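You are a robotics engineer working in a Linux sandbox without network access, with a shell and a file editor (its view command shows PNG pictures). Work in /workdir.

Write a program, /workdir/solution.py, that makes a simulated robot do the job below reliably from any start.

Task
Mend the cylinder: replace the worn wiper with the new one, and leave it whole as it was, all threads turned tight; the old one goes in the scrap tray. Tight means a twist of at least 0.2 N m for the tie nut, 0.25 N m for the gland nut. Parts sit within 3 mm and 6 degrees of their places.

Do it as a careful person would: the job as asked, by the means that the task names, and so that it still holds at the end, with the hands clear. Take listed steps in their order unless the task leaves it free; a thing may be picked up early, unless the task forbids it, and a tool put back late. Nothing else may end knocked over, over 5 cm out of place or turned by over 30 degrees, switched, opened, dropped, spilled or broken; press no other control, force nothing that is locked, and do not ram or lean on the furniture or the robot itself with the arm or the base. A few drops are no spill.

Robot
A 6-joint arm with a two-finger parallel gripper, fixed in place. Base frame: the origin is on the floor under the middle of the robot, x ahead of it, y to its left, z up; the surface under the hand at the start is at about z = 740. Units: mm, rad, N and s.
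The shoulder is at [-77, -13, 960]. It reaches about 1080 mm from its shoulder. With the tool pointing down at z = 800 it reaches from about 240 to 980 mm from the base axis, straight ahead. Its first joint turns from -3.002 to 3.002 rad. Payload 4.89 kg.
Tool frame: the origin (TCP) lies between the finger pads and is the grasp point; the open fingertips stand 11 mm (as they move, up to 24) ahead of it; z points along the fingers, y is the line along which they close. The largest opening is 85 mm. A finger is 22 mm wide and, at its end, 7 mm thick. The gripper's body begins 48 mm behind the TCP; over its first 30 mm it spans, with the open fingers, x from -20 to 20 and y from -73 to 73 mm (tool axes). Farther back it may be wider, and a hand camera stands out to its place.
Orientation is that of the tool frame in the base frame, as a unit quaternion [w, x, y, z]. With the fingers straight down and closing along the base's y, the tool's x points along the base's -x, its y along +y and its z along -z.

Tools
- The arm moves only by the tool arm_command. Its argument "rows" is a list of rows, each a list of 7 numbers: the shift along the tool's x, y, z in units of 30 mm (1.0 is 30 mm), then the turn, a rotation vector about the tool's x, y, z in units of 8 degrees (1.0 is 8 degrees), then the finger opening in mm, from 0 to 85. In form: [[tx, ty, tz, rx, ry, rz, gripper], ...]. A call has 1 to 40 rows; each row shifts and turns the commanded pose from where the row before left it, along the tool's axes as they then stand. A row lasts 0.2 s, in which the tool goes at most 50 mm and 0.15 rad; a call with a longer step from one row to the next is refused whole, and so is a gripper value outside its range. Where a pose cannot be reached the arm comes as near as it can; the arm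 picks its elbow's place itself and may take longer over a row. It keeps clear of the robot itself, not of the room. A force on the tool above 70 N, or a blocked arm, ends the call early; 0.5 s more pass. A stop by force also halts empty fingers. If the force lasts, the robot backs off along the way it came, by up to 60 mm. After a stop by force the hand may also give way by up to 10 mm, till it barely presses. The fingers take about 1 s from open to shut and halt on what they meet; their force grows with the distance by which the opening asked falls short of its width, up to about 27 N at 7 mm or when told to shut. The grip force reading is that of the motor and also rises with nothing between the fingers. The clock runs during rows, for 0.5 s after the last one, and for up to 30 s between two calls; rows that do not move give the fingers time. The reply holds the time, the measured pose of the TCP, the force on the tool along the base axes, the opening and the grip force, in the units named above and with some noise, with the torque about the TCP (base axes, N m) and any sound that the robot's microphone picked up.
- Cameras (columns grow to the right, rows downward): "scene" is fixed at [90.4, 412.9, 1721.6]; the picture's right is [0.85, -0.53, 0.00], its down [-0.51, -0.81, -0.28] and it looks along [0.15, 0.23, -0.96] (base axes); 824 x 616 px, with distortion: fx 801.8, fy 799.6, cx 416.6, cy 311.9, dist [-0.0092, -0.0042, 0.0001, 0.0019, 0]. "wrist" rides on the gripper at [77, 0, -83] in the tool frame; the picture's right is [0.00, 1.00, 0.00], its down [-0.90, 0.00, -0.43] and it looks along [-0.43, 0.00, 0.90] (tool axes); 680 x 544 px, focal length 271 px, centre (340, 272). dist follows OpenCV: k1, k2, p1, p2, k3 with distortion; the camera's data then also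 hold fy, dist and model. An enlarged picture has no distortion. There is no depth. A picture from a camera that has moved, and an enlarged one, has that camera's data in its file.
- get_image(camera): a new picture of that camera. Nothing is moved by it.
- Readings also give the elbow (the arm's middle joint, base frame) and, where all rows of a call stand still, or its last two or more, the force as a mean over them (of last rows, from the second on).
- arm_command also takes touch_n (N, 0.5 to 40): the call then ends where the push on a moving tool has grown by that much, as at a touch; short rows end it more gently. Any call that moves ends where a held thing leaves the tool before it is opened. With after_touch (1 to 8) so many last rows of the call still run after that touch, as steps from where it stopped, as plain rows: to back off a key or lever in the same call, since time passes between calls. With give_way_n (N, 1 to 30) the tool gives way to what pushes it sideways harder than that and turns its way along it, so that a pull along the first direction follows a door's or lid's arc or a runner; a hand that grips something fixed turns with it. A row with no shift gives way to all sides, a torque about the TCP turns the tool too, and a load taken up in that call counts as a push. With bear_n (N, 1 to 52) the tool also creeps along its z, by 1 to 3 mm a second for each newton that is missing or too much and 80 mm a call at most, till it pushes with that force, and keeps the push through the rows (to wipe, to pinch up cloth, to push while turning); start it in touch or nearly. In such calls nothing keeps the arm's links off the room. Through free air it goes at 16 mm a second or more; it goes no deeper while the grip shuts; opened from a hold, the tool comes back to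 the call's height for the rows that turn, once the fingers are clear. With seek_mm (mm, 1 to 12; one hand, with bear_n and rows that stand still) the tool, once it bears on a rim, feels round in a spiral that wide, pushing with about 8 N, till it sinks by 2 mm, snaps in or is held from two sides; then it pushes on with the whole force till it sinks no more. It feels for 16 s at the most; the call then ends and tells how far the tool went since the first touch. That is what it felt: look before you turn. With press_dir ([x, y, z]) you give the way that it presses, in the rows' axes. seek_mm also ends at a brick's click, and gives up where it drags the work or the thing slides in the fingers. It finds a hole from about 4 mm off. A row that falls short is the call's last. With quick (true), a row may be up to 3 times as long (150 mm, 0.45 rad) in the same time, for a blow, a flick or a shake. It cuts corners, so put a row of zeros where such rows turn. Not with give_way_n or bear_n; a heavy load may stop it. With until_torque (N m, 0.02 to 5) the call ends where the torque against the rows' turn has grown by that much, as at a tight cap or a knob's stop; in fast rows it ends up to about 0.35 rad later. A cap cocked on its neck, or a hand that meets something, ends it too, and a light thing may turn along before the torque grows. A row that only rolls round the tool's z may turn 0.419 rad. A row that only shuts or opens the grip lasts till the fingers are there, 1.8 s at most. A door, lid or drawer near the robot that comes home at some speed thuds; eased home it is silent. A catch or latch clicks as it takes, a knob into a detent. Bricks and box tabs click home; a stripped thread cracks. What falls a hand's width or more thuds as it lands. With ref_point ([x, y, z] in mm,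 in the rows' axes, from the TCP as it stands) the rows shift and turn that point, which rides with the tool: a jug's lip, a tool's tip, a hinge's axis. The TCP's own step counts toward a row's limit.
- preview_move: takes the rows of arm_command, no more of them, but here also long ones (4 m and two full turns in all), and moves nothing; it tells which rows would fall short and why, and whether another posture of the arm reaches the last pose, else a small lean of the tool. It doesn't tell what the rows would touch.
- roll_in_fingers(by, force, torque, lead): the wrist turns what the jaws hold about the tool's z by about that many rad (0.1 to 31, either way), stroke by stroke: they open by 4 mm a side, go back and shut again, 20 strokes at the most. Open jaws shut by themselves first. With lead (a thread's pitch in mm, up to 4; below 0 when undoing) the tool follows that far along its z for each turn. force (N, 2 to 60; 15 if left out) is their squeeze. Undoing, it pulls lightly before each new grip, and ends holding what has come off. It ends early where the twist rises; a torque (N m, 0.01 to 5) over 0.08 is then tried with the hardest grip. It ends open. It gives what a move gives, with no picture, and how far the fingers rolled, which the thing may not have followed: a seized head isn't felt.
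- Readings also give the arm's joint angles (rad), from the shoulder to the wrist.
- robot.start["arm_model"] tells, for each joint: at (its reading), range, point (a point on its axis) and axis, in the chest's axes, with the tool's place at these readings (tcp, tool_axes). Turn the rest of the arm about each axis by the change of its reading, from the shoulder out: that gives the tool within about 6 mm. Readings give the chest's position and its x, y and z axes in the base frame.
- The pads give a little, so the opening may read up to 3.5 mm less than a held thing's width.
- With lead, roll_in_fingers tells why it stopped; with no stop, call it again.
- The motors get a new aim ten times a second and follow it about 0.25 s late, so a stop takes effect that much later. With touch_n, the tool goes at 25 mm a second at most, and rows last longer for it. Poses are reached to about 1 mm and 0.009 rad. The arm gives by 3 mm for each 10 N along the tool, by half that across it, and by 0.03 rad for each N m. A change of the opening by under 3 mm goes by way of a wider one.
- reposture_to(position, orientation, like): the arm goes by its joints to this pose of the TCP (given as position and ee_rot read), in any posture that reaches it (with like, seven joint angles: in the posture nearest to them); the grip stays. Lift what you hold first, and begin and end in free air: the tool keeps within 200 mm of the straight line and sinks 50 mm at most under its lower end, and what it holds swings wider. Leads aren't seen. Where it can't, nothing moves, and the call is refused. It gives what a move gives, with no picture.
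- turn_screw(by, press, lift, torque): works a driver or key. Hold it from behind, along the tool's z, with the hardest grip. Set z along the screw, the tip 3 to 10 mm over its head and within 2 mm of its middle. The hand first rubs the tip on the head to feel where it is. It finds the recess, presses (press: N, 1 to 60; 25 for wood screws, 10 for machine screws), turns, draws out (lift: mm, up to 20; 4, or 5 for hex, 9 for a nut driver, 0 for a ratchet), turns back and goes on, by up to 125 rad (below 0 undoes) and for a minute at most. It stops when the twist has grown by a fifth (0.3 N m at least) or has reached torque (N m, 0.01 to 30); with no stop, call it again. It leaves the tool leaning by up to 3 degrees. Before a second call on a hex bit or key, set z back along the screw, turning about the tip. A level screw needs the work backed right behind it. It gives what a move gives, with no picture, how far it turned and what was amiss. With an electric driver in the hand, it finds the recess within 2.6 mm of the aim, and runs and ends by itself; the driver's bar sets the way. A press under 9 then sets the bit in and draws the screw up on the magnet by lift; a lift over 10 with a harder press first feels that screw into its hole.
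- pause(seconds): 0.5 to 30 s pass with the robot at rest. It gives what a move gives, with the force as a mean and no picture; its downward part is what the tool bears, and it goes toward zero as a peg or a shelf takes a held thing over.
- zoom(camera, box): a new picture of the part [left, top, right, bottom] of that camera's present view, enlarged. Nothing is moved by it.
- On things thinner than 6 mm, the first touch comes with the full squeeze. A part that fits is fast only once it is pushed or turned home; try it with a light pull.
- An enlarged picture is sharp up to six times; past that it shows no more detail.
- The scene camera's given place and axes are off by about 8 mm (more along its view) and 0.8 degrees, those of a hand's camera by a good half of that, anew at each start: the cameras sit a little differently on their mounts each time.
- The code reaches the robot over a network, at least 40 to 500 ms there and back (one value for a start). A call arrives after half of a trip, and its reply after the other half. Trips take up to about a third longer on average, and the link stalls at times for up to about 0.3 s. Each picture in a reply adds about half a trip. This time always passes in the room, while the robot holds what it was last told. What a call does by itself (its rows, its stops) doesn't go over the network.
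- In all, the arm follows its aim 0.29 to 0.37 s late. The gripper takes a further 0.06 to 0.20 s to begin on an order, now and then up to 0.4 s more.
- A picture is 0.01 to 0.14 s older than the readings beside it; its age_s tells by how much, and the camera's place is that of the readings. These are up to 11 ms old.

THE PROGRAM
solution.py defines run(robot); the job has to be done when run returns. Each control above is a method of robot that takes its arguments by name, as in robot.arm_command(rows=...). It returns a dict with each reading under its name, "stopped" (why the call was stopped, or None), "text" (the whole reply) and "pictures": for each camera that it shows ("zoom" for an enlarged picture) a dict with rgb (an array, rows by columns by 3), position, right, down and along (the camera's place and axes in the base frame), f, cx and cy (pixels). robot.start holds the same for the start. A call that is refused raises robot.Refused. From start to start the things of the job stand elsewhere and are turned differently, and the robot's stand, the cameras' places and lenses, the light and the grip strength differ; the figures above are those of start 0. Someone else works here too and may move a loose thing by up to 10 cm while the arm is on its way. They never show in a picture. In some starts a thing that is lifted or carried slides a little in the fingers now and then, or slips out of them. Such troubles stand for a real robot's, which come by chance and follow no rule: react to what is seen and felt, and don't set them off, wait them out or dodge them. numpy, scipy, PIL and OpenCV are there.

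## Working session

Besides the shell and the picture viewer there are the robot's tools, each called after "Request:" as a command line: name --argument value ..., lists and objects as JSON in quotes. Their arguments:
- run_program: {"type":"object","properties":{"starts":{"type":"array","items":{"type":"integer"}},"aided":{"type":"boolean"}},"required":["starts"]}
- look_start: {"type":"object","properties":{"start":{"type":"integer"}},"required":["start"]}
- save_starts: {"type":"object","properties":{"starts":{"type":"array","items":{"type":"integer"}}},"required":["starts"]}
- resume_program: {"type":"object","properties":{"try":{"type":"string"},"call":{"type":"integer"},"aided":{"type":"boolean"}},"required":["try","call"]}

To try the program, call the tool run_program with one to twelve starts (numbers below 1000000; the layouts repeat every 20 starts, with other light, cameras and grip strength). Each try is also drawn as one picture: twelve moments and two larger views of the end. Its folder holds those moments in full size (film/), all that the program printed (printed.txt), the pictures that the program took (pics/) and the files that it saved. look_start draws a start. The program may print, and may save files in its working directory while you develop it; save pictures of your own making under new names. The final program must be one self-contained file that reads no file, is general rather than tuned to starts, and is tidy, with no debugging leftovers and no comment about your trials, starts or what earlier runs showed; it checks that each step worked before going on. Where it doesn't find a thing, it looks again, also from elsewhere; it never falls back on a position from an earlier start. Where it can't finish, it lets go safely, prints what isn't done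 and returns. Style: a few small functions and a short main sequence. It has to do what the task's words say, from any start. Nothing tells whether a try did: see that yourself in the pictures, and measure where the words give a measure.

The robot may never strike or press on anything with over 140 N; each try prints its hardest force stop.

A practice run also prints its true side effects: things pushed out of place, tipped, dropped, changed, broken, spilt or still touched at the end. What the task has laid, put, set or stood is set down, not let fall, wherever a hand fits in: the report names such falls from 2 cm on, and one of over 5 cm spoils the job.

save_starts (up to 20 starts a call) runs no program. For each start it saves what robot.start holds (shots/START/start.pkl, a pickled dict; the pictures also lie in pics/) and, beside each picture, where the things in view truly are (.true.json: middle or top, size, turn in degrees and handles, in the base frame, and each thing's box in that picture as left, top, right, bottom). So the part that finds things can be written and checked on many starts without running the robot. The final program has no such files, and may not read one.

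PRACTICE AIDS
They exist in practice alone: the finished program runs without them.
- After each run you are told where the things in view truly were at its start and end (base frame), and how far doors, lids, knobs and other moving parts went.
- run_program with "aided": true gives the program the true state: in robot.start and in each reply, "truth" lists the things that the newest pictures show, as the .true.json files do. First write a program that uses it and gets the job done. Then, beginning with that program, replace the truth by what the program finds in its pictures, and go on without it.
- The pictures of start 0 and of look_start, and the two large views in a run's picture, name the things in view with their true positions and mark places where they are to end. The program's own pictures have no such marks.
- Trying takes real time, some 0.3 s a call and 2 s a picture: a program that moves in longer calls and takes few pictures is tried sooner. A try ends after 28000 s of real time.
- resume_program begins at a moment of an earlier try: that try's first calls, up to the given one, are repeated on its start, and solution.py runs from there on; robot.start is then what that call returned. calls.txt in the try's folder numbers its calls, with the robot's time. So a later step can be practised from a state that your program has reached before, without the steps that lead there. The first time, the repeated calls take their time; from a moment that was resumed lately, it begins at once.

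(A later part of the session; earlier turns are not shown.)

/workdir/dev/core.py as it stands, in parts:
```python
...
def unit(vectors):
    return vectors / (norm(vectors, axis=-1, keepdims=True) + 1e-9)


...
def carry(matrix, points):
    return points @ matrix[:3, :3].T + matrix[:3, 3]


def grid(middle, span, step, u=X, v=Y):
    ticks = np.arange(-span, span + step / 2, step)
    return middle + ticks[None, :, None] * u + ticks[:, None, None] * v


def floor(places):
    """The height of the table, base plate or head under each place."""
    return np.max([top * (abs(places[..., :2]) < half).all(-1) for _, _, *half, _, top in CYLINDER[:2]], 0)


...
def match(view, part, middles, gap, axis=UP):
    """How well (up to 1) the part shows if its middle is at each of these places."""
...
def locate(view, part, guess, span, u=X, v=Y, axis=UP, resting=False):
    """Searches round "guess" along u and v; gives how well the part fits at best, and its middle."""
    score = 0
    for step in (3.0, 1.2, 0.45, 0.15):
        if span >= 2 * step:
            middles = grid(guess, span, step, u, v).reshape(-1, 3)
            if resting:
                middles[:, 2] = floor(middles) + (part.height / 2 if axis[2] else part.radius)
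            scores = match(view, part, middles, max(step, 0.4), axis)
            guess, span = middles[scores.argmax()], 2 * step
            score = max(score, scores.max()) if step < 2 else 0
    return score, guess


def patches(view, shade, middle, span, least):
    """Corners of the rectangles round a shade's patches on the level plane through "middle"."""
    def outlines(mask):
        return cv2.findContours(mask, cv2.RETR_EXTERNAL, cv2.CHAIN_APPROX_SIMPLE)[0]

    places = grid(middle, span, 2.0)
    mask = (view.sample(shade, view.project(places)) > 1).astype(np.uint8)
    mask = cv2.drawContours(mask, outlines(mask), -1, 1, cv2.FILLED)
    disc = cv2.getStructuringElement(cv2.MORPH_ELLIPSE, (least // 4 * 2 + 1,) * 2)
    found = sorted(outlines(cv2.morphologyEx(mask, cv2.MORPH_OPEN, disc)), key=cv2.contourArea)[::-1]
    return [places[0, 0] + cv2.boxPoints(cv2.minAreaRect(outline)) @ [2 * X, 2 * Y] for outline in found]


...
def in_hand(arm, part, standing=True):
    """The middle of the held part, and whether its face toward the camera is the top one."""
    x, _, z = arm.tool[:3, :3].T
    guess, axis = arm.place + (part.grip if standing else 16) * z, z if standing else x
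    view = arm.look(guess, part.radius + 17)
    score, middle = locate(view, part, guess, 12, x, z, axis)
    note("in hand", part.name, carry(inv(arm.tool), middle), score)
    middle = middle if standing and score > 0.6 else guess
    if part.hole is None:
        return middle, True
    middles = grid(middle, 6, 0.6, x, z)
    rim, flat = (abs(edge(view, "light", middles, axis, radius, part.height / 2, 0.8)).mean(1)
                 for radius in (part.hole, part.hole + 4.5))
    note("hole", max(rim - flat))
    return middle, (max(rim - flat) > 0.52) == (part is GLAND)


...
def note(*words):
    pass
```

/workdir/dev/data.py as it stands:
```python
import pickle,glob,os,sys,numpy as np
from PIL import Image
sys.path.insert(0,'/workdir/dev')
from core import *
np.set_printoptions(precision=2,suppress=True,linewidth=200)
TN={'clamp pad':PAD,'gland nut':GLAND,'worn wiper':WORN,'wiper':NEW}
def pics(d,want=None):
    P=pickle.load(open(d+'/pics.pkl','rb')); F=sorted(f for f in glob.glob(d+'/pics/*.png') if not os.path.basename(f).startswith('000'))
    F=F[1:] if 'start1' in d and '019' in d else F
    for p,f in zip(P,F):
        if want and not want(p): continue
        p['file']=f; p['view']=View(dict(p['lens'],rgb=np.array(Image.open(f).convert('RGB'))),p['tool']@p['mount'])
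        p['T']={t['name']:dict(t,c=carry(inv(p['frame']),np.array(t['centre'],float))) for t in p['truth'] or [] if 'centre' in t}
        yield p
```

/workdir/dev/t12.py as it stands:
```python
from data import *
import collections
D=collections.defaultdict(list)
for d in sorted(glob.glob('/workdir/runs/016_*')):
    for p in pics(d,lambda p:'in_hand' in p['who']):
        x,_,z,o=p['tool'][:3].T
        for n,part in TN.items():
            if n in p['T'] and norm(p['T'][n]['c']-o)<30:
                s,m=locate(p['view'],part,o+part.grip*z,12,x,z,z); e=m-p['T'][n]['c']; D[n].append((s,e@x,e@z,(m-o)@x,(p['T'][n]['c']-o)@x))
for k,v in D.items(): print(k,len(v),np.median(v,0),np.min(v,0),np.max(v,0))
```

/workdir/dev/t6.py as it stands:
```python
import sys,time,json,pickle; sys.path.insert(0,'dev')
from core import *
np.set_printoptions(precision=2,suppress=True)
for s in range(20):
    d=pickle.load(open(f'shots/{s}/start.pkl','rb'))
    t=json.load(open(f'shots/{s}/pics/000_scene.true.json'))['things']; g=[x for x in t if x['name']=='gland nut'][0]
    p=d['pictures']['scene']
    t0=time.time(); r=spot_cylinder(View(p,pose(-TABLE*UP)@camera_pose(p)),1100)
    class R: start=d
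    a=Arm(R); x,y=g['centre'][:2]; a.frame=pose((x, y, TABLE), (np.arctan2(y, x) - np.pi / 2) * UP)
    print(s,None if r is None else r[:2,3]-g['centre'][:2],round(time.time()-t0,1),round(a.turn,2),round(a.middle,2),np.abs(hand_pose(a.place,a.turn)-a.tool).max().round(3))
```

```bash
cd /workdir/dev; python3 - <<'E'
s=open('core.py').read()
a=s.index('    score = 0\n    for step in (3.0'); b=s.index('def patches')
s=s[:a]+'''    score = 0
    for step in (3.0, 1.2, 0.45, 0.15) if span > 12 else (1.2, 0.45, 0.15):
        middles = grid(guess, span, step, u, v).reshape(-1, 3)
        if resting:
            middles[:, 2] = floor(middles) + (part.height / 2 if axis[2] else part.radius)
        scores = match(view, part, middles, max(step, 0.4), axis)
        guess, span = middles[scores.argmax()], 2 * step
        score = max(score, scores.max()) if step < 2 else 0
    return score, guess


'''+s[b:]
s=s.replace('''    note("in hand", part.name, carry(inv(arm.tool), middle), score)
    middle = middle if standing and score > 0.6 else guess
''','''    middle = middle + 2 * unit(view.camera[:3, 3] - middle)     # chamfers make it look that much farther
    note("in hand", part.name, carry(inv(arm.tool), middle), score)
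    middle = middle if standing and score > 0.6 else guess
''')
open('core.py','w').write(s)
E
python3 t12.py; cd ..; python3 dev/t6.py | tr '\n' ';'; cat dev/core.py dev/hook.py > solution.py
```

```text
clamp pad 18 [ 0.82 -1.31  2.47 -1.35  0.06] [ 0.73 -2.12  1.7  -2.4  -0.68] [ 0.85 -0.57  2.95 -0.45  0.62]
gland nut 21 [ 0.99 -1.3   1.8  -1.35  0.19] [ 0.98 -2.16  0.75 -2.25 -0.53] [ 1.   -0.82  2.55 -0.45  0.73]
worn wiper 11 [ 0.93 -1.08  1.35 -1.05  0.32] [ 0.76 -1.67 -0.35 -1.65 -0.52] [ 0.98 -0.43  2.45  1.35  1.78]
wiper 10 [ 0.87 -1.06  1.7  -0.98  0.35] [ 0.82 -2.44 -0.55 -1.65 -0.36] [ 0.92 -0.49  3.15  0.3   0.94]
0 [ -6.3  -16.45] 1.5 1.17 -0.49 0.003;1 [-1.3   1.25] 1.2 0.56 0.97 0.0;2 [ -3.65 -14.3 ] 1.3 0.44 -0.31 0.0;3 [ 5.4  -3.45] 1.5 0.38 -0.45 0.0;4 [-18.55 -13.15] 1.4 0.5 -0.47 0.0;5 [-2.9   1.35] 1.4 0.59 0.95 0.0;6 [-1.5 -9.7] 1.5 -0.16 0.37 0.0;7 [ -5.55 -11.35] 1.4 0.54 0.39 0.0;8 [13.15  1.1 ] 1.3 0.41 0.71 0.0;9 [-1.68 -7.06] 1.3 -0.24 -0.29 0.0;10 [-9.35 -7.  ] 1.4 0.33 -0.29 0.0;11 [-13.9  10.4] 1.4 0.56 -0.22 0.0;12 [ 8.15 10.55] 1.3 1.24 0.5 0.0;13 [34.25 -8.  ] 1.3 0.61 -0.3 0.0;14 [9.5 4.1] 1.4 0.51 0.92 0.0;15 [ 0.9  16.65] 1.6 0.46 -0.24 0.0;16 [-20.45   2.9 ] 1.6 -0.31 0.47 0.002;17 [-5.55 -1.05] 1.6 1.22 -0.06 0.0;18 [11.   0.2] 1.3 0.41 -0.5 0.0;19 [-28.65  -5.1 ] 1.2 0.41 0.18 0.0;
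```

Request:
run_program --starts '[5,8,9,13,16,15,0,10]' --aided true

```text
start 5: the program ran to its end; ended at 801 s after 398 calls; force stops 0; side effects: none; picture: runs/020_start5/film.png
truly, at the start (base frame, mm): cylinder barrel middle [566.0, 382.0, 793.0], turned -45.0 degrees; cylinder head middle [578.0, 370.0, 834.0], turned -45.0 degrees; wiper middle [576.0, 208.0, 745.0], turned 60.0 degrees; tie nut middle [510.0, 382.0, 844.0], turned -45.0 degrees; tie nut middle [566.0, 437.0, 844.0], turned -45.0 degrees; tie nut middle [566.0, 327.0, 844.0], turned -45.0 degrees; tie nut middle [621.0, 382.0, 844.0], turned -45.0 degrees; port cap middle [512.0, 436.0, 776.0], turned -45.0 degrees; port cap middle [619.0, 328.0, 847.0], turned -45.0 degrees; gland nut middle [566.0, 382.0, 859.0], turned -45.0 degrees; clamp pad middle [566.0, 382.0, 896.0], turned -45.0 degrees; scrap top [694.0, 143.0, 744.0], turned -151.0 degrees; scrap tray middle [694.0, 143.0, 754.0], turned -151.0 degrees
truly, at the end (base frame, mm): cylinder head middle [578.0, 370.0, 834.0], turned -45.0 degrees; tie nut middle [510.0, 382.0, 844.0], turned -64.0 degrees; tie nut middle [566.0, 437.0, 844.0], turned -55.0 degrees; tie nut middle [566.0, 327.0, 844.0], turned -71.0 degrees; tie nut middle [621.0, 382.0, 844.0], turned -69.0 degrees; port cap middle [512.0, 436.0, 776.0], turned -45.0 degrees; port cap middle [619.0, 328.0, 847.0], turned -45.0 degrees; gland nut middle [566.0, 382.0, 859.0], turned -2.0 degrees; clamp pad middle [566.0, 382.0, 896.0], turned -45.0 degrees; worn wiper middle [695.0, 143.0, 749.0], turned 24.0 degrees; scrap top [694.0, 143.0, 744.0], turned -151.0 degrees; leaflet middle [668.0, 601.0, 873.0], turned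 -36.0 degrees; scrap tray middle [694.0, 143.0, 754.0], turned -151.0 degrees
The cylinder is mended.
clock 800.6 calls 398

start 8: the program ran to its end; ended at 777 s after 401 calls; force stops 0; side effects: none; picture: runs/020_start8/film.png
truly, at the start (base frame, mm): cylinder barrel middle [707.0, 311.0, 793.0], turned -45.0 degrees; piston rod middle [707.0, 311.0, 835.0], turned -45.0 degrees; cylinder head middle [719.0, 299.0, 834.0], turned -45.0 degrees; wiper middle [640.0, 191.0, 745.0], turned 176.0 degrees; tie nut middle [652.0, 311.0, 844.0], turned -45.0 degrees; tie nut middle [707.0, 366.0, 844.0], turned -45.0 degrees; tie nut middle [707.0, 256.0, 844.0], turned -45.0 degrees; tie nut middle [762.0, 311.0, 844.0], turned -45.0 degrees; port cap middle [653.0, 365.0, 776.0], turned -45.0 degrees; port cap middle [761.0, 258.0, 847.0], turned -45.0 degrees; gland nut middle [707.0, 311.0, 859.0], turned -45.0 degrees; clamp pad middle [707.0, 311.0, 896.0], turned -45.0 degrees; scrap top [869.0, 268.0, 744.0], turned 76.0 degrees
truly, at the end (base frame, mm): cylinder head middle [719.0, 299.0, 834.0], turned -45.0 degrees; tie nut middle [652.0, 311.0, 844.0], turned -62.0 degrees; tie nut middle [707.0, 366.0, 844.0], turned -59.0 degrees; tie nut middle [707.0, 256.0, 844.0], turned -66.0 degrees; tie nut middle [762.0, 311.0, 844.0], turned -66.0 degrees; port cap middle [653.0, 365.0, 776.0], turned -45.0 degrees; port cap middle [761.0, 258.0, 847.0], turned -45.0 degrees; gland nut middle [707.0, 311.0, 859.0], turned 20.0 degrees; clamp pad middle [707.0, 311.0, 896.0], turned -46.0 degrees; worn wiper middle [869.0, 270.0, 749.0], turned -57.0 degrees; scrap top [869.0, 268.0, 744.0], turned 76.0 degrees; scrap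 tray middle [869.0, 268.0, 754.0], turned 76.0 degrees; leaflet middle [872.0, 519.0, 873.0], turned -45.0 degrees
The cylinder is mended.
clock 776.7 calls 401

start 9: the program ran to its end; ended at 770 s after 459 calls; force stops 0; side effects: none; picture: runs/020_start9/film.png
truly, at the start (base frame, mm): cylinder barrel middle [720.0, -180.0, 793.0], turned -90.0 degrees; piston rod middle [720.0, -180.0, 835.0], turned -90.0 degrees; cylinder head middle [720.0, -197.0, 834.0], turned -90.0 degrees; wiper middle [709.0, -413.0, 745.0], turned -73.0 degrees; tie nut middle [681.0, -141.0, 844.0], turned -90.0 degrees; tie nut middle [759.0, -141.0, 844.0], turned -90.0 degrees; tie nut middle [681.0, -219.0, 844.0], turned -90.0 degrees; tie nut middle [759.0, -219.0, 844.0], turned -90.0 degrees; port cap middle [720.0, -104.0, 776.0], turned -90.0 degrees; port cap middle [720.0, -256.0, 847.0], turned -90.0 degrees; gland nut middle [720.0, -180.0, 859.0], turned -90.0 degrees; clamp pad middle [720.0, -180.0, 896.0], turned -90.0 degrees; scrap top [789.0, -334.0, 744.0], turned 177.0 degrees
truly, at the end (base frame, mm): cylinder barrel middle [720.0, -180.0, 793.0], turned -90.0 degrees; piston rod middle [720.0, -180.0, 835.0], turned -90.0 degrees; cylinder head middle [720.0, -197.0, 834.0], turned -90.0 degrees; tie nut middle [681.0, -141.0, 844.0], turned -104.0 degrees; tie nut middle [759.0, -141.0, 844.0], turned -100.0 degrees; tie nut middle [681.0, -219.0, 844.0], turned -114.0 degrees; tie nut middle [759.0, -219.0, 844.0], turned -111.0 degrees; port cap middle [720.0, -104.0, 776.0], turned -90.0 degrees; port cap middle [720.0, -256.0, 847.0], turned -90.0 degrees; gland nut middle [720.0, -180.0, 859.0], turned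 -31.0 degrees; clamp pad middle [720.0, -180.0, 896.0], turned -96.0 degrees; worn wiper middle [788.0, -335.0, 749.0], turned -35.0 degrees; scrap top [789.0, -334.0, 744.0], turned 177.0 degrees; scrap tray middle [789.0, -334.0, 754.0], turned 177.0 degrees; leaflet middle [981.0, -148.0, 873.0], turned -90.0 degrees
Mishap: the new wiper is not seated.
Mishap: the new wiper is not seated.
The cylinder is mended.
clock 769.9 calls 459

start 13: the program ran to its end; ended at 1037 s after 546 calls; force stops 0; side effects: none; picture: runs/020_start13/film.png
truly, at the start (base frame, mm): cylinder barrel middle [601.0, 417.0, 793.0], turned -45.0 degrees; piston rod middle [601.0, 417.0, 835.0], turned -45.0 degrees; cylinder head middle [613.0, 405.0, 834.0], turned -45.0 degrees; wiper middle [502.0, 525.0, 745.0], turned 91.0 degrees; tie nut middle [546.0, 417.0, 844.0], turned -45.0 degrees; tie nut middle [601.0, 472.0, 844.0], turned -45.0 degrees; tie nut middle [601.0, 362.0, 844.0], turned -45.0 degrees; tie nut middle [656.0, 417.0, 844.0], turned -45.0 degrees; port cap middle [547.0, 471.0, 776.0], turned -45.0 degrees; port cap middle [655.0, 364.0, 847.0], turned -45.0 degrees; gland nut middle [601.0, 417.0, 859.0], turned -45.0 degrees; clamp pad middle [601.0, 417.0, 896.0], turned -45.0 degrees; scrap top [764.0, 297.0, 744.0], turned -45.0 degrees
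truly, at the end (base frame, mm): cylinder barrel middle [601.0, 417.0, 793.0], turned -45.0 degrees; piston rod middle [601.0, 417.0, 835.0], turned -44.0 degrees; cylinder head middle [613.0, 405.0, 834.0], turned -45.0 degrees; tie nut middle [546.0, 417.0, 844.0], turned -59.0 degrees; tie nut middle [601.0, 472.0, 844.0], turned -59.0 degrees; tie nut middle [601.0, 362.0, 844.0], turned -70.0 degrees; tie nut middle [656.0, 417.0, 844.0], turned -70.0 degrees; port cap middle [547.0, 471.0, 776.0], turned -45.0 degrees; port cap middle [655.0, 364.0, 847.0], turned -45.0 degrees; gland nut middle [601.0, 417.0, 859.0], turned -6.0 degrees; clamp pad middle [601.0, 417.0, 896.0], turned -154.0 degrees; worn wiper middle [762.0, 296.0, 749.0], turned -44.0 degrees; scrap top [764.0, 297.0, 744.0], turned -45.0 degrees; leaflet middle [794.0, 528.0, 873.0], turned -50.0 degrees; scrap tray middle [764.0, 297.0, 754.0], turned -45.0 degrees
Mishap: the gland nut left the fingers.
Mishap: the clamp pad left the fingers.
The cylinder is mended.
clock 1036.7 calls 546

start 16: the program ran to its end; ended at 647 s after 386 calls; force stops 0; side effects: none; picture: runs/020_start16/film.png
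truly, at the start (base frame, mm): cylinder barrel middle [720.0, -230.0, 793.0], turned -90.0 degrees; piston rod middle [720.0, -230.0, 835.0], turned -90.0 degrees; cylinder head middle [720.0, -247.0, 834.0], turned -90.0 degrees; wiper middle [798.0, -332.0, 745.0], turned -58.0 degrees; tie nut middle [681.0, -191.0, 844.0], turned -90.0 degrees; tie nut middle [759.0, -191.0, 844.0], turned -90.0 degrees; tie nut middle [681.0, -269.0, 844.0], turned -90.0 degrees; tie nut middle [759.0, -269.0, 844.0], turned -90.0 degrees; port cap middle [720.0, -154.0, 776.0], turned -90.0 degrees; port cap middle [720.0, -306.0, 847.0], turned -90.0 degrees; gland nut middle [720.0, -230.0, 859.0], turned -90.0 degrees; clamp pad middle [720.0, -230.0, 896.0], turned -90.0 degrees; scrap top [650.0, -489.0, 744.0], turned 95.0 degrees
truly, at the end (base frame, mm): piston rod middle [720.0, -230.0, 835.0], turned -90.0 degrees; cylinder head middle [720.0, -247.0, 834.0], turned -90.0 degrees; tie nut middle [681.0, -191.0, 844.0], turned -108.0 degrees; tie nut middle [759.0, -191.0, 844.0], turned -105.0 degrees; tie nut middle [681.0, -269.0, 844.0], turned -113.0 degrees; tie nut middle [759.0, -269.0, 844.0], turned -113.0 degrees; port cap middle [720.0, -154.0, 776.0], turned -90.0 degrees; port cap middle [720.0, -306.0, 847.0], turned -90.0 degrees; gland nut middle [720.0, -230.0, 859.0], turned -28.0 degrees; clamp pad middle [720.0, -230.0, 896.0], turned -82.0 degrees; worn wiper middle [649.0, -490.0, 749.0], turned -90.0 degrees; scrap top [650.0, -489.0, 744.0], turned 95.0 degrees; leaflet middle [942.0, -150.0, 873.0], turned -89.0 degrees; scrap tray middle [650.0, -489.0, 754.0], turned 95.0 degrees
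The cylinder is mended.
clock 647.1 calls 386

start 15: the program ran to its end; ended at 633 s after 372 calls; force stops 0; side effects: none; picture: runs/020_start15/film.png
truly, at the start (base frame, mm): cylinder barrel middle [778.0, 382.0, 793.0], turned -45.0 degrees; piston rod middle [778.0, 382.0, 835.0], turned -45.0 degrees; cylinder head middle [790.0, 370.0, 834.0], turned -45.0 degrees; wiper middle [629.0, 433.0, 745.0], turned 17.0 degrees; tie nut middle [723.0, 382.0, 844.0], turned -45.0 degrees; tie nut middle [778.0, 437.0, 844.0], turned -45.0 degrees; tie nut middle [778.0, 327.0, 844.0], turned -45.0 degrees; tie nut middle [833.0, 382.0, 844.0], turned -45.0 degrees; port cap middle [724.0, 436.0, 776.0], turned -45.0 degrees; port cap middle [832.0, 328.0, 847.0], turned -45.0 degrees; gland nut middle [778.0, 382.0, 859.0], turned -45.0 degrees; clamp pad middle [778.0, 382.0, 896.0], turned -45.0 degrees; scrap top [940.0, 262.0, 744.0], turned -45.0 degrees
truly, at the end (base frame, mm): cylinder barrel middle [778.0, 382.0, 793.0], turned -45.0 degrees; piston rod middle [778.0, 381.0, 835.0], turned -45.0 degrees; cylinder head middle [790.0, 370.0, 834.0], turned -45.0 degrees; tie nut middle [723.0, 382.0, 844.0], turned -62.0 degrees; tie nut middle [778.0, 437.0, 844.0], turned -55.0 degrees; tie nut middle [778.0, 327.0, 844.0], turned -69.0 degrees; tie nut middle [833.0, 382.0, 844.0], turned -69.0 degrees; port cap middle [724.0, 436.0, 776.0], turned -45.0 degrees; port cap middle [832.0, 328.0, 847.0], turned -45.0 degrees; gland nut middle [778.0, 382.0, 859.0], turned 6.0 degrees; clamp pad middle [778.0, 381.0, 896.0], turned -45.0 degrees; worn wiper middle [939.0, 260.0, 749.0], turned -45.0 degrees; scrap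 top [940.0, 262.0, 744.0], turned -45.0 degrees; leaflet middle [888.0, 585.0, 873.0], turned -55.0 degrees; scrap tray middle [940.0, 262.0, 754.0], turned -45.0 degrees
The cylinder is mended.
clock 632.4 calls 372

start 0: the program ran to its end; ended at 734 s after 420 calls; force stops 0; side effects: none; picture: runs/020_start0/film.png
truly, at the start (base frame, mm): cylinder barrel middle [280.0, 670.0, 793.0], turned 0.0 degrees; piston rod middle [280.0, 670.0, 835.0], turned 0.0 degrees; cylinder head middle [297.0, 670.0, 834.0], turned 0.0 degrees; wiper middle [113.0, 683.0, 745.0], turned 27.0 degrees; tie nut middle [241.0, 631.0, 844.0], turned 0.0 degrees; tie nut middle [241.0, 709.0, 844.0], turned 0.0 degrees; tie nut middle [319.0, 631.0, 844.0], turned 0.0 degrees; tie nut middle [319.0, 709.0, 844.0], turned 0.0 degrees; port cap middle [204.0, 670.0, 776.0], turned 0.0 degrees; port cap middle [356.0, 670.0, 847.0], turned 0.0 degrees; gland nut middle [280.0, 670.0, 859.0], turned 0.0 degrees; clamp pad middle [280.0, 670.0, 896.0], turned 0.0 degrees; scrap top [318.0, 519.0, 744.0], turned 47.0 degrees
truly, at the end (base frame, mm): piston rod middle [280.0, 670.0, 835.0], turned 1.0 degrees; cylinder head middle [297.0, 670.0, 834.0], turned 0.0 degrees; tie nut middle [241.0, 631.0, 844.0], turned -19.0 degrees; tie nut middle [241.0, 709.0, 844.0], turned -19.0 degrees; tie nut middle [319.0, 631.0, 844.0], turned -21.0 degrees; tie nut middle [319.0, 709.0, 844.0], turned -20.0 degrees; port cap middle [204.0, 670.0, 776.0], turned 0.0 degrees; port cap middle [356.0, 670.0, 847.0], turned 0.0 degrees; gland nut middle [280.0, 670.0, 859.0], turned 58.0 degrees; clamp pad middle [280.0, 670.0, 896.0], turned -17.0 degrees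; worn wiper middle [318.0, 518.0, 749.0], turned 37.0 degrees; scrap top [318.0, 519.0, 744.0], turned 47.0 degrees; scrap tray middle [318.0, 519.0, 754.0], turned 47.0 degrees; leaflet middle [133.0, 888.0, 873.0], turned -3.0 degrees
The cylinder is mended.
clock 734.3 calls 420

start 10: the program ran to its end; ended at 601 s after 361 calls; force stops 0; side effects: none; picture: runs/020_start10/film.png
truly, at the start (base frame, mm): cylinder barrel middle [707.0, 241.0, 793.0], turned -45.0 degrees; piston rod middle [707.0, 241.0, 835.0], turned -45.0 degrees; cylinder head middle [719.0, 229.0, 834.0], turned -45.0 degrees; wiper middle [829.0, 109.0, 745.0], turned 167.0 degrees; tie nut middle [652.0, 241.0, 844.0], turned -45.0 degrees; tie nut middle [707.0, 296.0, 844.0], turned -45.0 degrees; tie nut middle [707.0, 185.0, 844.0], turned -45.0 degrees; tie nut middle [762.0, 241.0, 844.0], turned -45.0 degrees; port cap middle [653.0, 294.0, 776.0], turned -45.0 degrees; port cap middle [761.0, 187.0, 847.0], turned -45.0 degrees; gland nut middle [707.0, 241.0, 859.0], turned -45.0 degrees; clamp pad middle [707.0, 241.0, 896.0], turned -45.0 degrees; scrap top [652.0, 118.0, 744.0], turned -77.0 degrees
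truly, at the end (base frame, mm): cylinder head middle [719.0, 229.0, 834.0], turned -45.0 degrees; tie nut middle [652.0, 241.0, 844.0], turned -62.0 degrees; tie nut middle [707.0, 296.0, 844.0], turned -58.0 degrees; tie nut middle [707.0, 185.0, 844.0], turned -68.0 degrees; tie nut middle [762.0, 241.0, 844.0], turned -69.0 degrees; port cap middle [653.0, 294.0, 776.0], turned -45.0 degrees; port cap middle [761.0, 187.0, 847.0], turned -45.0 degrees; gland nut middle [707.0, 241.0, 859.0], turned 18.0 degrees; clamp pad middle [707.0, 241.0, 896.0], turned 8.0 degrees; worn wiper middle [653.0, 119.0, 749.0], turned -85.0 degrees; scrap top [652.0, 118.0, 744.0], turned -77.0 degrees; scrap tray middle [652.0, 118.0, 754.0], turned -77.0 degrees; leaflet middle [806.0, 448.0, 873.0], turned -34.0 degrees
The cylinder is mended.
clock 600.9 calls 361
```

```bash
cd /workdir; grep -h "new wiper\|# put on\|T wiper\|!" runs/020_start9/log.txt | cut -c1-130 | head -40; echo; grep -A9 "left the fingers" runs/020_start13/log.txt | grep "  [#T!]" | cut -c1-130;  grep -h "# spot\|# close\|# hole\|!\|T gland\|T clamp" runs/020_start13/log.txt | cut -c1-110 | tail -42
```

```text
  T wiper [221.   47.9   5. ] yaw -73.0 tilt 0 z [ 0. 11.] 
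  # on rod new wiper 0.0024307028 9.60
  # spot new wiper 0.70788175 [234.12 -10.     5.5 ] [0. 0. 1.]
  T wiper [232.7 -11.  193.9] yaw -73.0 tilt 0 z [189. 200.] tool [ 0.7 -0.1 21.5]
  # in hand new wiper [ 1.22  0.11 19.92] 0.89849013
  T wiper [ -1.3   1.  192.9] yaw -119.0 tilt 1 z [188. 199.] tool [ 0.2  0.2 21.3]
  # in hand new wiper [ 1.3   0.1  19.92] 0.8781042
  # put on [ 0.57 -1.27  0.91] [-0.3  0.7  1.3]
  T wiper [ -0.3   0.  123.9] yaw -118.0 tilt 0 z [119. 130.] 
  # on rod new wiper 0.7605197 2.55
  ! Mishap: the new wiper is not seated.
  # on rod new wiper 0.7645738 1.80
  T wiper [ -0.3   0.  192.9] yaw -118.0 tilt 0 z [188. 199.] tool [-0.2  0.3 22.7]
  # in hand new wiper [-0.34 -0.   22.02] 0.86381286
  # put on [0.31 0.38 0.41] [-0.6  0.4  1.2]
  T wiper [ -0.3   0.  123.9] yaw -116.0 tilt 0 z [119. 130.] 
  # on rod new wiper 0.76473445 2.70
  ! Mishap: the new wiper is not seated.
  # on rod new wiper 0.76722366 2.85
  T wiper [ -1.3   1.  191.9] yaw -116.0 tilt 1 z [186. 197.] tool [-0.9  0.6 23.8]
  # in hand new wiper [-0.5   0.1  23.66] 0.87109876
  # put on [ 0.35 -1.66  0.47] [-1.4 -0.4  0.7]
  T wiper [  0.7   0.  123.9] yaw -96.0 tilt 0 z [119. 130.] 
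  # on rod new wiper 0.7558139 0.60
  # put on [-0.19 -0.22  6.95] [-0.3 -0.4  0.1]
  # put on [-0.15  0.71 -0.21] [ 2.6 -1.1  1.5]
  ! The cylinder is mended.
  ! clock 769.9 calls 459

  ! Mishap: the gland nut left the fingers.
  T gland nut [  0.2  -0.3 125.8] yaw 127.0 tilt 0 z [109. 141.] 
  # on rod gland nut 0.88729763 6.30
  ! Mishap: the clamp pad left the fingers.
  T clamp pad [  91.9 -142.1    8.8] yaw 151.0 tilt 180 z [ 0. 17.] 
  # on rod clamp pad 0.08604268 1.05
  # spot clamp pad 0.77160424 [  91.79 -144.25    7.6 ] [0. 0. 1.]
  T gland nut [-25.3 -24.5 119. ] yaw -45.0 tilt 0 z [103. 135.] 
  T clamp pad [-25.3 -24.5 156. ] yaw -45.0 tilt 0 z [148. 165.] 
  T clamp pad [ -0.2 -88.7 210.8] yaw -45.0 tilt 1 z [202. 219.] tool [ 0.3  0.4 18.7]
  T clamp pad [  -0.  -132.5    8.8] yaw -45.0 tilt 0 z [ 0. 17.] 
  ! Mishap: the gland nut left the fingers.
  T gland nut [  0.2  -0.3 125.8] yaw 127.0 tilt 0 z [109. 141.] 
  T gland nut [ -1.6 -87.3 214.8] yaw 13.0 tilt 0 z [198. 230.] tool [-1.6  0.6 14.8]
  T gland nut [ -73.6 -130.    16.8] yaw 13.0 tilt 0 z [ 0. 32.] 
  # spot new wiper 0.79835874 [-147.04    6.2     5.5 ] [0. 0. 1.]
  # close 0.95562094 [-146.74    5.6     5.5 ] [0. 0. 1.]
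  # spot gland nut 0.8532805 [ -74.37 -130.     16.  ] [0. 0. 1.]
  # close 0.9934921 [ -73.62 -129.7    16.  ] [0. 0. 1.]
  T gland nut [ -72.9 -129.3  194.8] yaw 13.0 tilt 0 z [178. 210.] tool [-0.4 -0.6 19.8]
  # hole 0.93908525
  T gland nut [  0.9  -1.  195.8] yaw 13.0 tilt 0 z [179. 211.] tool [-0.4  0.3 19.7]
  # hole 0.93313307
  T gland nut [  0.2  -0.3 119.8] yaw -6.0 tilt 0 z [103. 135.] 
  # spot clamp pad 0.80569273 [  -1.19 -133.3     7.6 ] [0. 0. 1.]
  # close 0.94489497 [  -0.29 -132.85    7.6 ] [0. 0. 1.]
  ! Mishap: the clamp pad left the fingers.
  T clamp pad [  91.9 -142.1    8.8] yaw 151.0 tilt 180 z [ 0. 17.] 
  # spot clamp pad 0.77160424 [  91.79 -144.25    7.6 ] [0. 0. 1.]
  # close 0.9311342 [  91.34 -141.85    7.6 ] [0. 0. 1.]
  T clamp pad [  91.2 -142.8  197.8] yaw 151.0 tilt 179 z [189. 206.] tool [ 0.8  0.5 17.2]
  # hole 0.8877483
  T clamp pad [ -0.2 -90.1 212.8] yaw 151.0 tilt 180 z [204. 220.] tool [ 0.8 -0.4 17.2]
  T clamp pad [ 186.  -145.3   14.8] yaw 44.0 tilt 90 z [-4. 33.] 
  # spot clamp pad 0.7106743 [ 186.2 -146.8   15. ] [1. 0. 0.]
  # close 0.9510266 [ 185.6  -145.75   15.  ] [1. 0. 0.]
  T clamp pad [ 186.7 -146.   200.8] yaw 44.0 tilt 90 z [182. 219.] tool [ 1.3 -0.3 14.9]
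  # hole 0.29229403
  T clamp pad [ -0.9 -90.8 214.8] yaw -46.0 tilt 90 z [195. 233.] tool [ 1.6 -0.2 14.6]
  T clamp pad [ 163.4 -148.2    8.8] yaw -153.0 tilt 0 z [ 0. 17.] 
  # spot clamp pad 0.7036693 [ 162.93 -149.65    7.6 ] [0. 0. 1.]
  # close 0.9242077 [ 163.53 -148.75    7.6 ] [0. 0. 1.]
  T clamp pad [ 164.1 -148.9  197.8] yaw -153.0 tilt 1 z [188. 205.] tool [ 0.3 -0.2 17.1]
  # hole 0.14903304
  T clamp pad [  0.2  -3.1 196.8] yaw -153.0 tilt 1 z [188. 205.] tool [ 0.2 -0.4 17.7]
  # hole 0.111551136
  T clamp pad [  0.2  -0.3 156.8] yaw -154.0 tilt 0 z [148. 165.] 
  ! The cylinder is mended.
  ! clock 1036.7 calls 546
```

```bash
cd /workdir; ls; ls dev runs | head -120; wc -l dev/core.py; cat dev/hook.py
```

```text
all.txt
dev
pics
runs
shots
solution.py
start0
v
dev:
base.py
core.py
core1.py
data.py
e1.py
e10.py
e2.py
e3.py
e4.py
e5.py
e6.py
e7.py
e8.py
e9.py
hook.py
load.py
res.py
see.py
sheet.py
t1.py
t10.py
t11.py
t12.py
t2.py
t3.py
t4.py
t5.py
t6.py
t7.py
t8.py
t9.py
tl.sh
x1.py
x2.py
x3.py

runs:
002_start0
003_start0
004_start0
005_start0
006_start0
007_start0
008_start0
009_start1
009_start13
009_start16
009_start18
009_start4
009_start9
010_start16
011_start13
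012_start18
012_start4
013_start0
013_start15
013_start16
013_start4
014_start4
015_start4
016_start1
016_start12
016_start13
016_start15
016_start16
016_start2
016_start3
016_start5
016_start6
016_start7
016_start8
016_start9
017_start1
017_start6
018_start1
018_start6
019_start1
020_start0
020_start10
020_start13
020_start15
020_start16
020_start5
020_start8
020_start9
682 dev/core.py


# ---- development only
import pickle as _pk, traceback as _tb, sys as _sys
np.set_printoptions(precision=2, suppress=True, linewidth=200)
_log = []; _pics = []; _arm = []; _n = [0]
def note(*w):
    _log.append('  # ' + ' '.join('%.2f' % x if isinstance(x, float) else str(x) for x in w))
_init = Arm.__init__
def _i(self, robot):
    _init(self, robot); _arm.append(self)
Arm.__init__ = _i
class _Proxy:
    def __init__(s, r): s._r = r; s.start = r.start; s.Refused = r.Refused
    def __getattr__(s, name):
        def f(**kw):
            r = getattr(s._r, name)(**kw); _n[0] += 1
            who = [x.name for x in _tb.extract_stack()[:-1] if x.name not in ('send', 'run', '<module>', '<lambda>', '_g', 'go', 'persist', '_run_code', '_run_module_as_main')][-3:]
            a = _arm[-1]
            if 'position' in r:
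                old, a.reply = a.reply, r
                heard = [l for l in r['text'].split('\n') if 'heard' in l]
                _log.append('%d %.0f %s p%s t%.2f z%s F%s M%s w%.1f/%.0f %s %s' % (_n[0], r['clock'], '>'.join(who), a.place.round(1), a.turn, (a.tool[:2, 2] * 1000).round().astype(int), a.force.round(1), r['moment'], r['grip_width'], r['grip_force'], (r['stopped'] or '')[:90], heard or ''))
                a.reply = old
            for k, p in r.get('pictures', {}).items():
                q = {x: y for x, y in p.items() if x != 'rgb'}
                _pics.append(dict(n=_n[0], who=[x.name for x in _tb.extract_stack()], kind=k, lens=q, tool=a.tool, mount=a.mount, frame=a.frame, truth=r.get('truth')))
                for t in r.get('truth') or []:
                    if t['name'] in ('wiper', 'worn wiper', 'gland nut', 'clamp pad', 'scrap tray', 'tie nut'):
                        c = carry(inv(a.frame), np.array(t['centre'], float)); key = (t['name'], tuple(np.round(c[:2] / 30)) if t['name'] == 'tie nut' else 0)
                        val = (t['centre'], t['yaw'], t['tilt'])
                        if _seen.get(key) != val:
                            _seen[key] = val; d = carry(inv(a.tool), c)
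                            _log.append('  T %s %s yaw %s tilt %s z %s %s' % (t['name'], c.round(1), t['yaw'], t['tilt'], np.array(t['foot_top_z']) - 740, ('tool %s' % d.round(1)) if norm(d) < 45 else ''))
            return r
        return f
_seen = {}
_print = print
def print(*w):
    _print(*w); _log.append('  ! ' + ' '.join(map(str, w)))
_run = run
def run(robot):
    try:
        _run(_Proxy(robot))
    except Exception:
        print(_tb.format_exc().strip().split('\n')[-1], [x.name for x in _tb.extract_tb(_sys.exc_info()[2])][2:])
        _arm[-1].robot.pause(seconds=3); _arm[-1].robot.get_image(camera='wrist'); _arm[-1].robot.get_image(camera='scene')
    finally:
        print('clock', _arm[-1].reply['clock'], 'calls', _n[0])
        open('log.txt', 'w').write('\n'.join(_log) + '\n'); _pk.dump(_pics, open('pics.pkl', 'wb'))
_go = Arm.go
def _g(self, place, *a, **k):
    r = _go(self, place, *a, **k)
    if not r and norm(self.place - place) > 4: note('miss', (self.place - place).round(1))
    return r
Arm.go = _g
```

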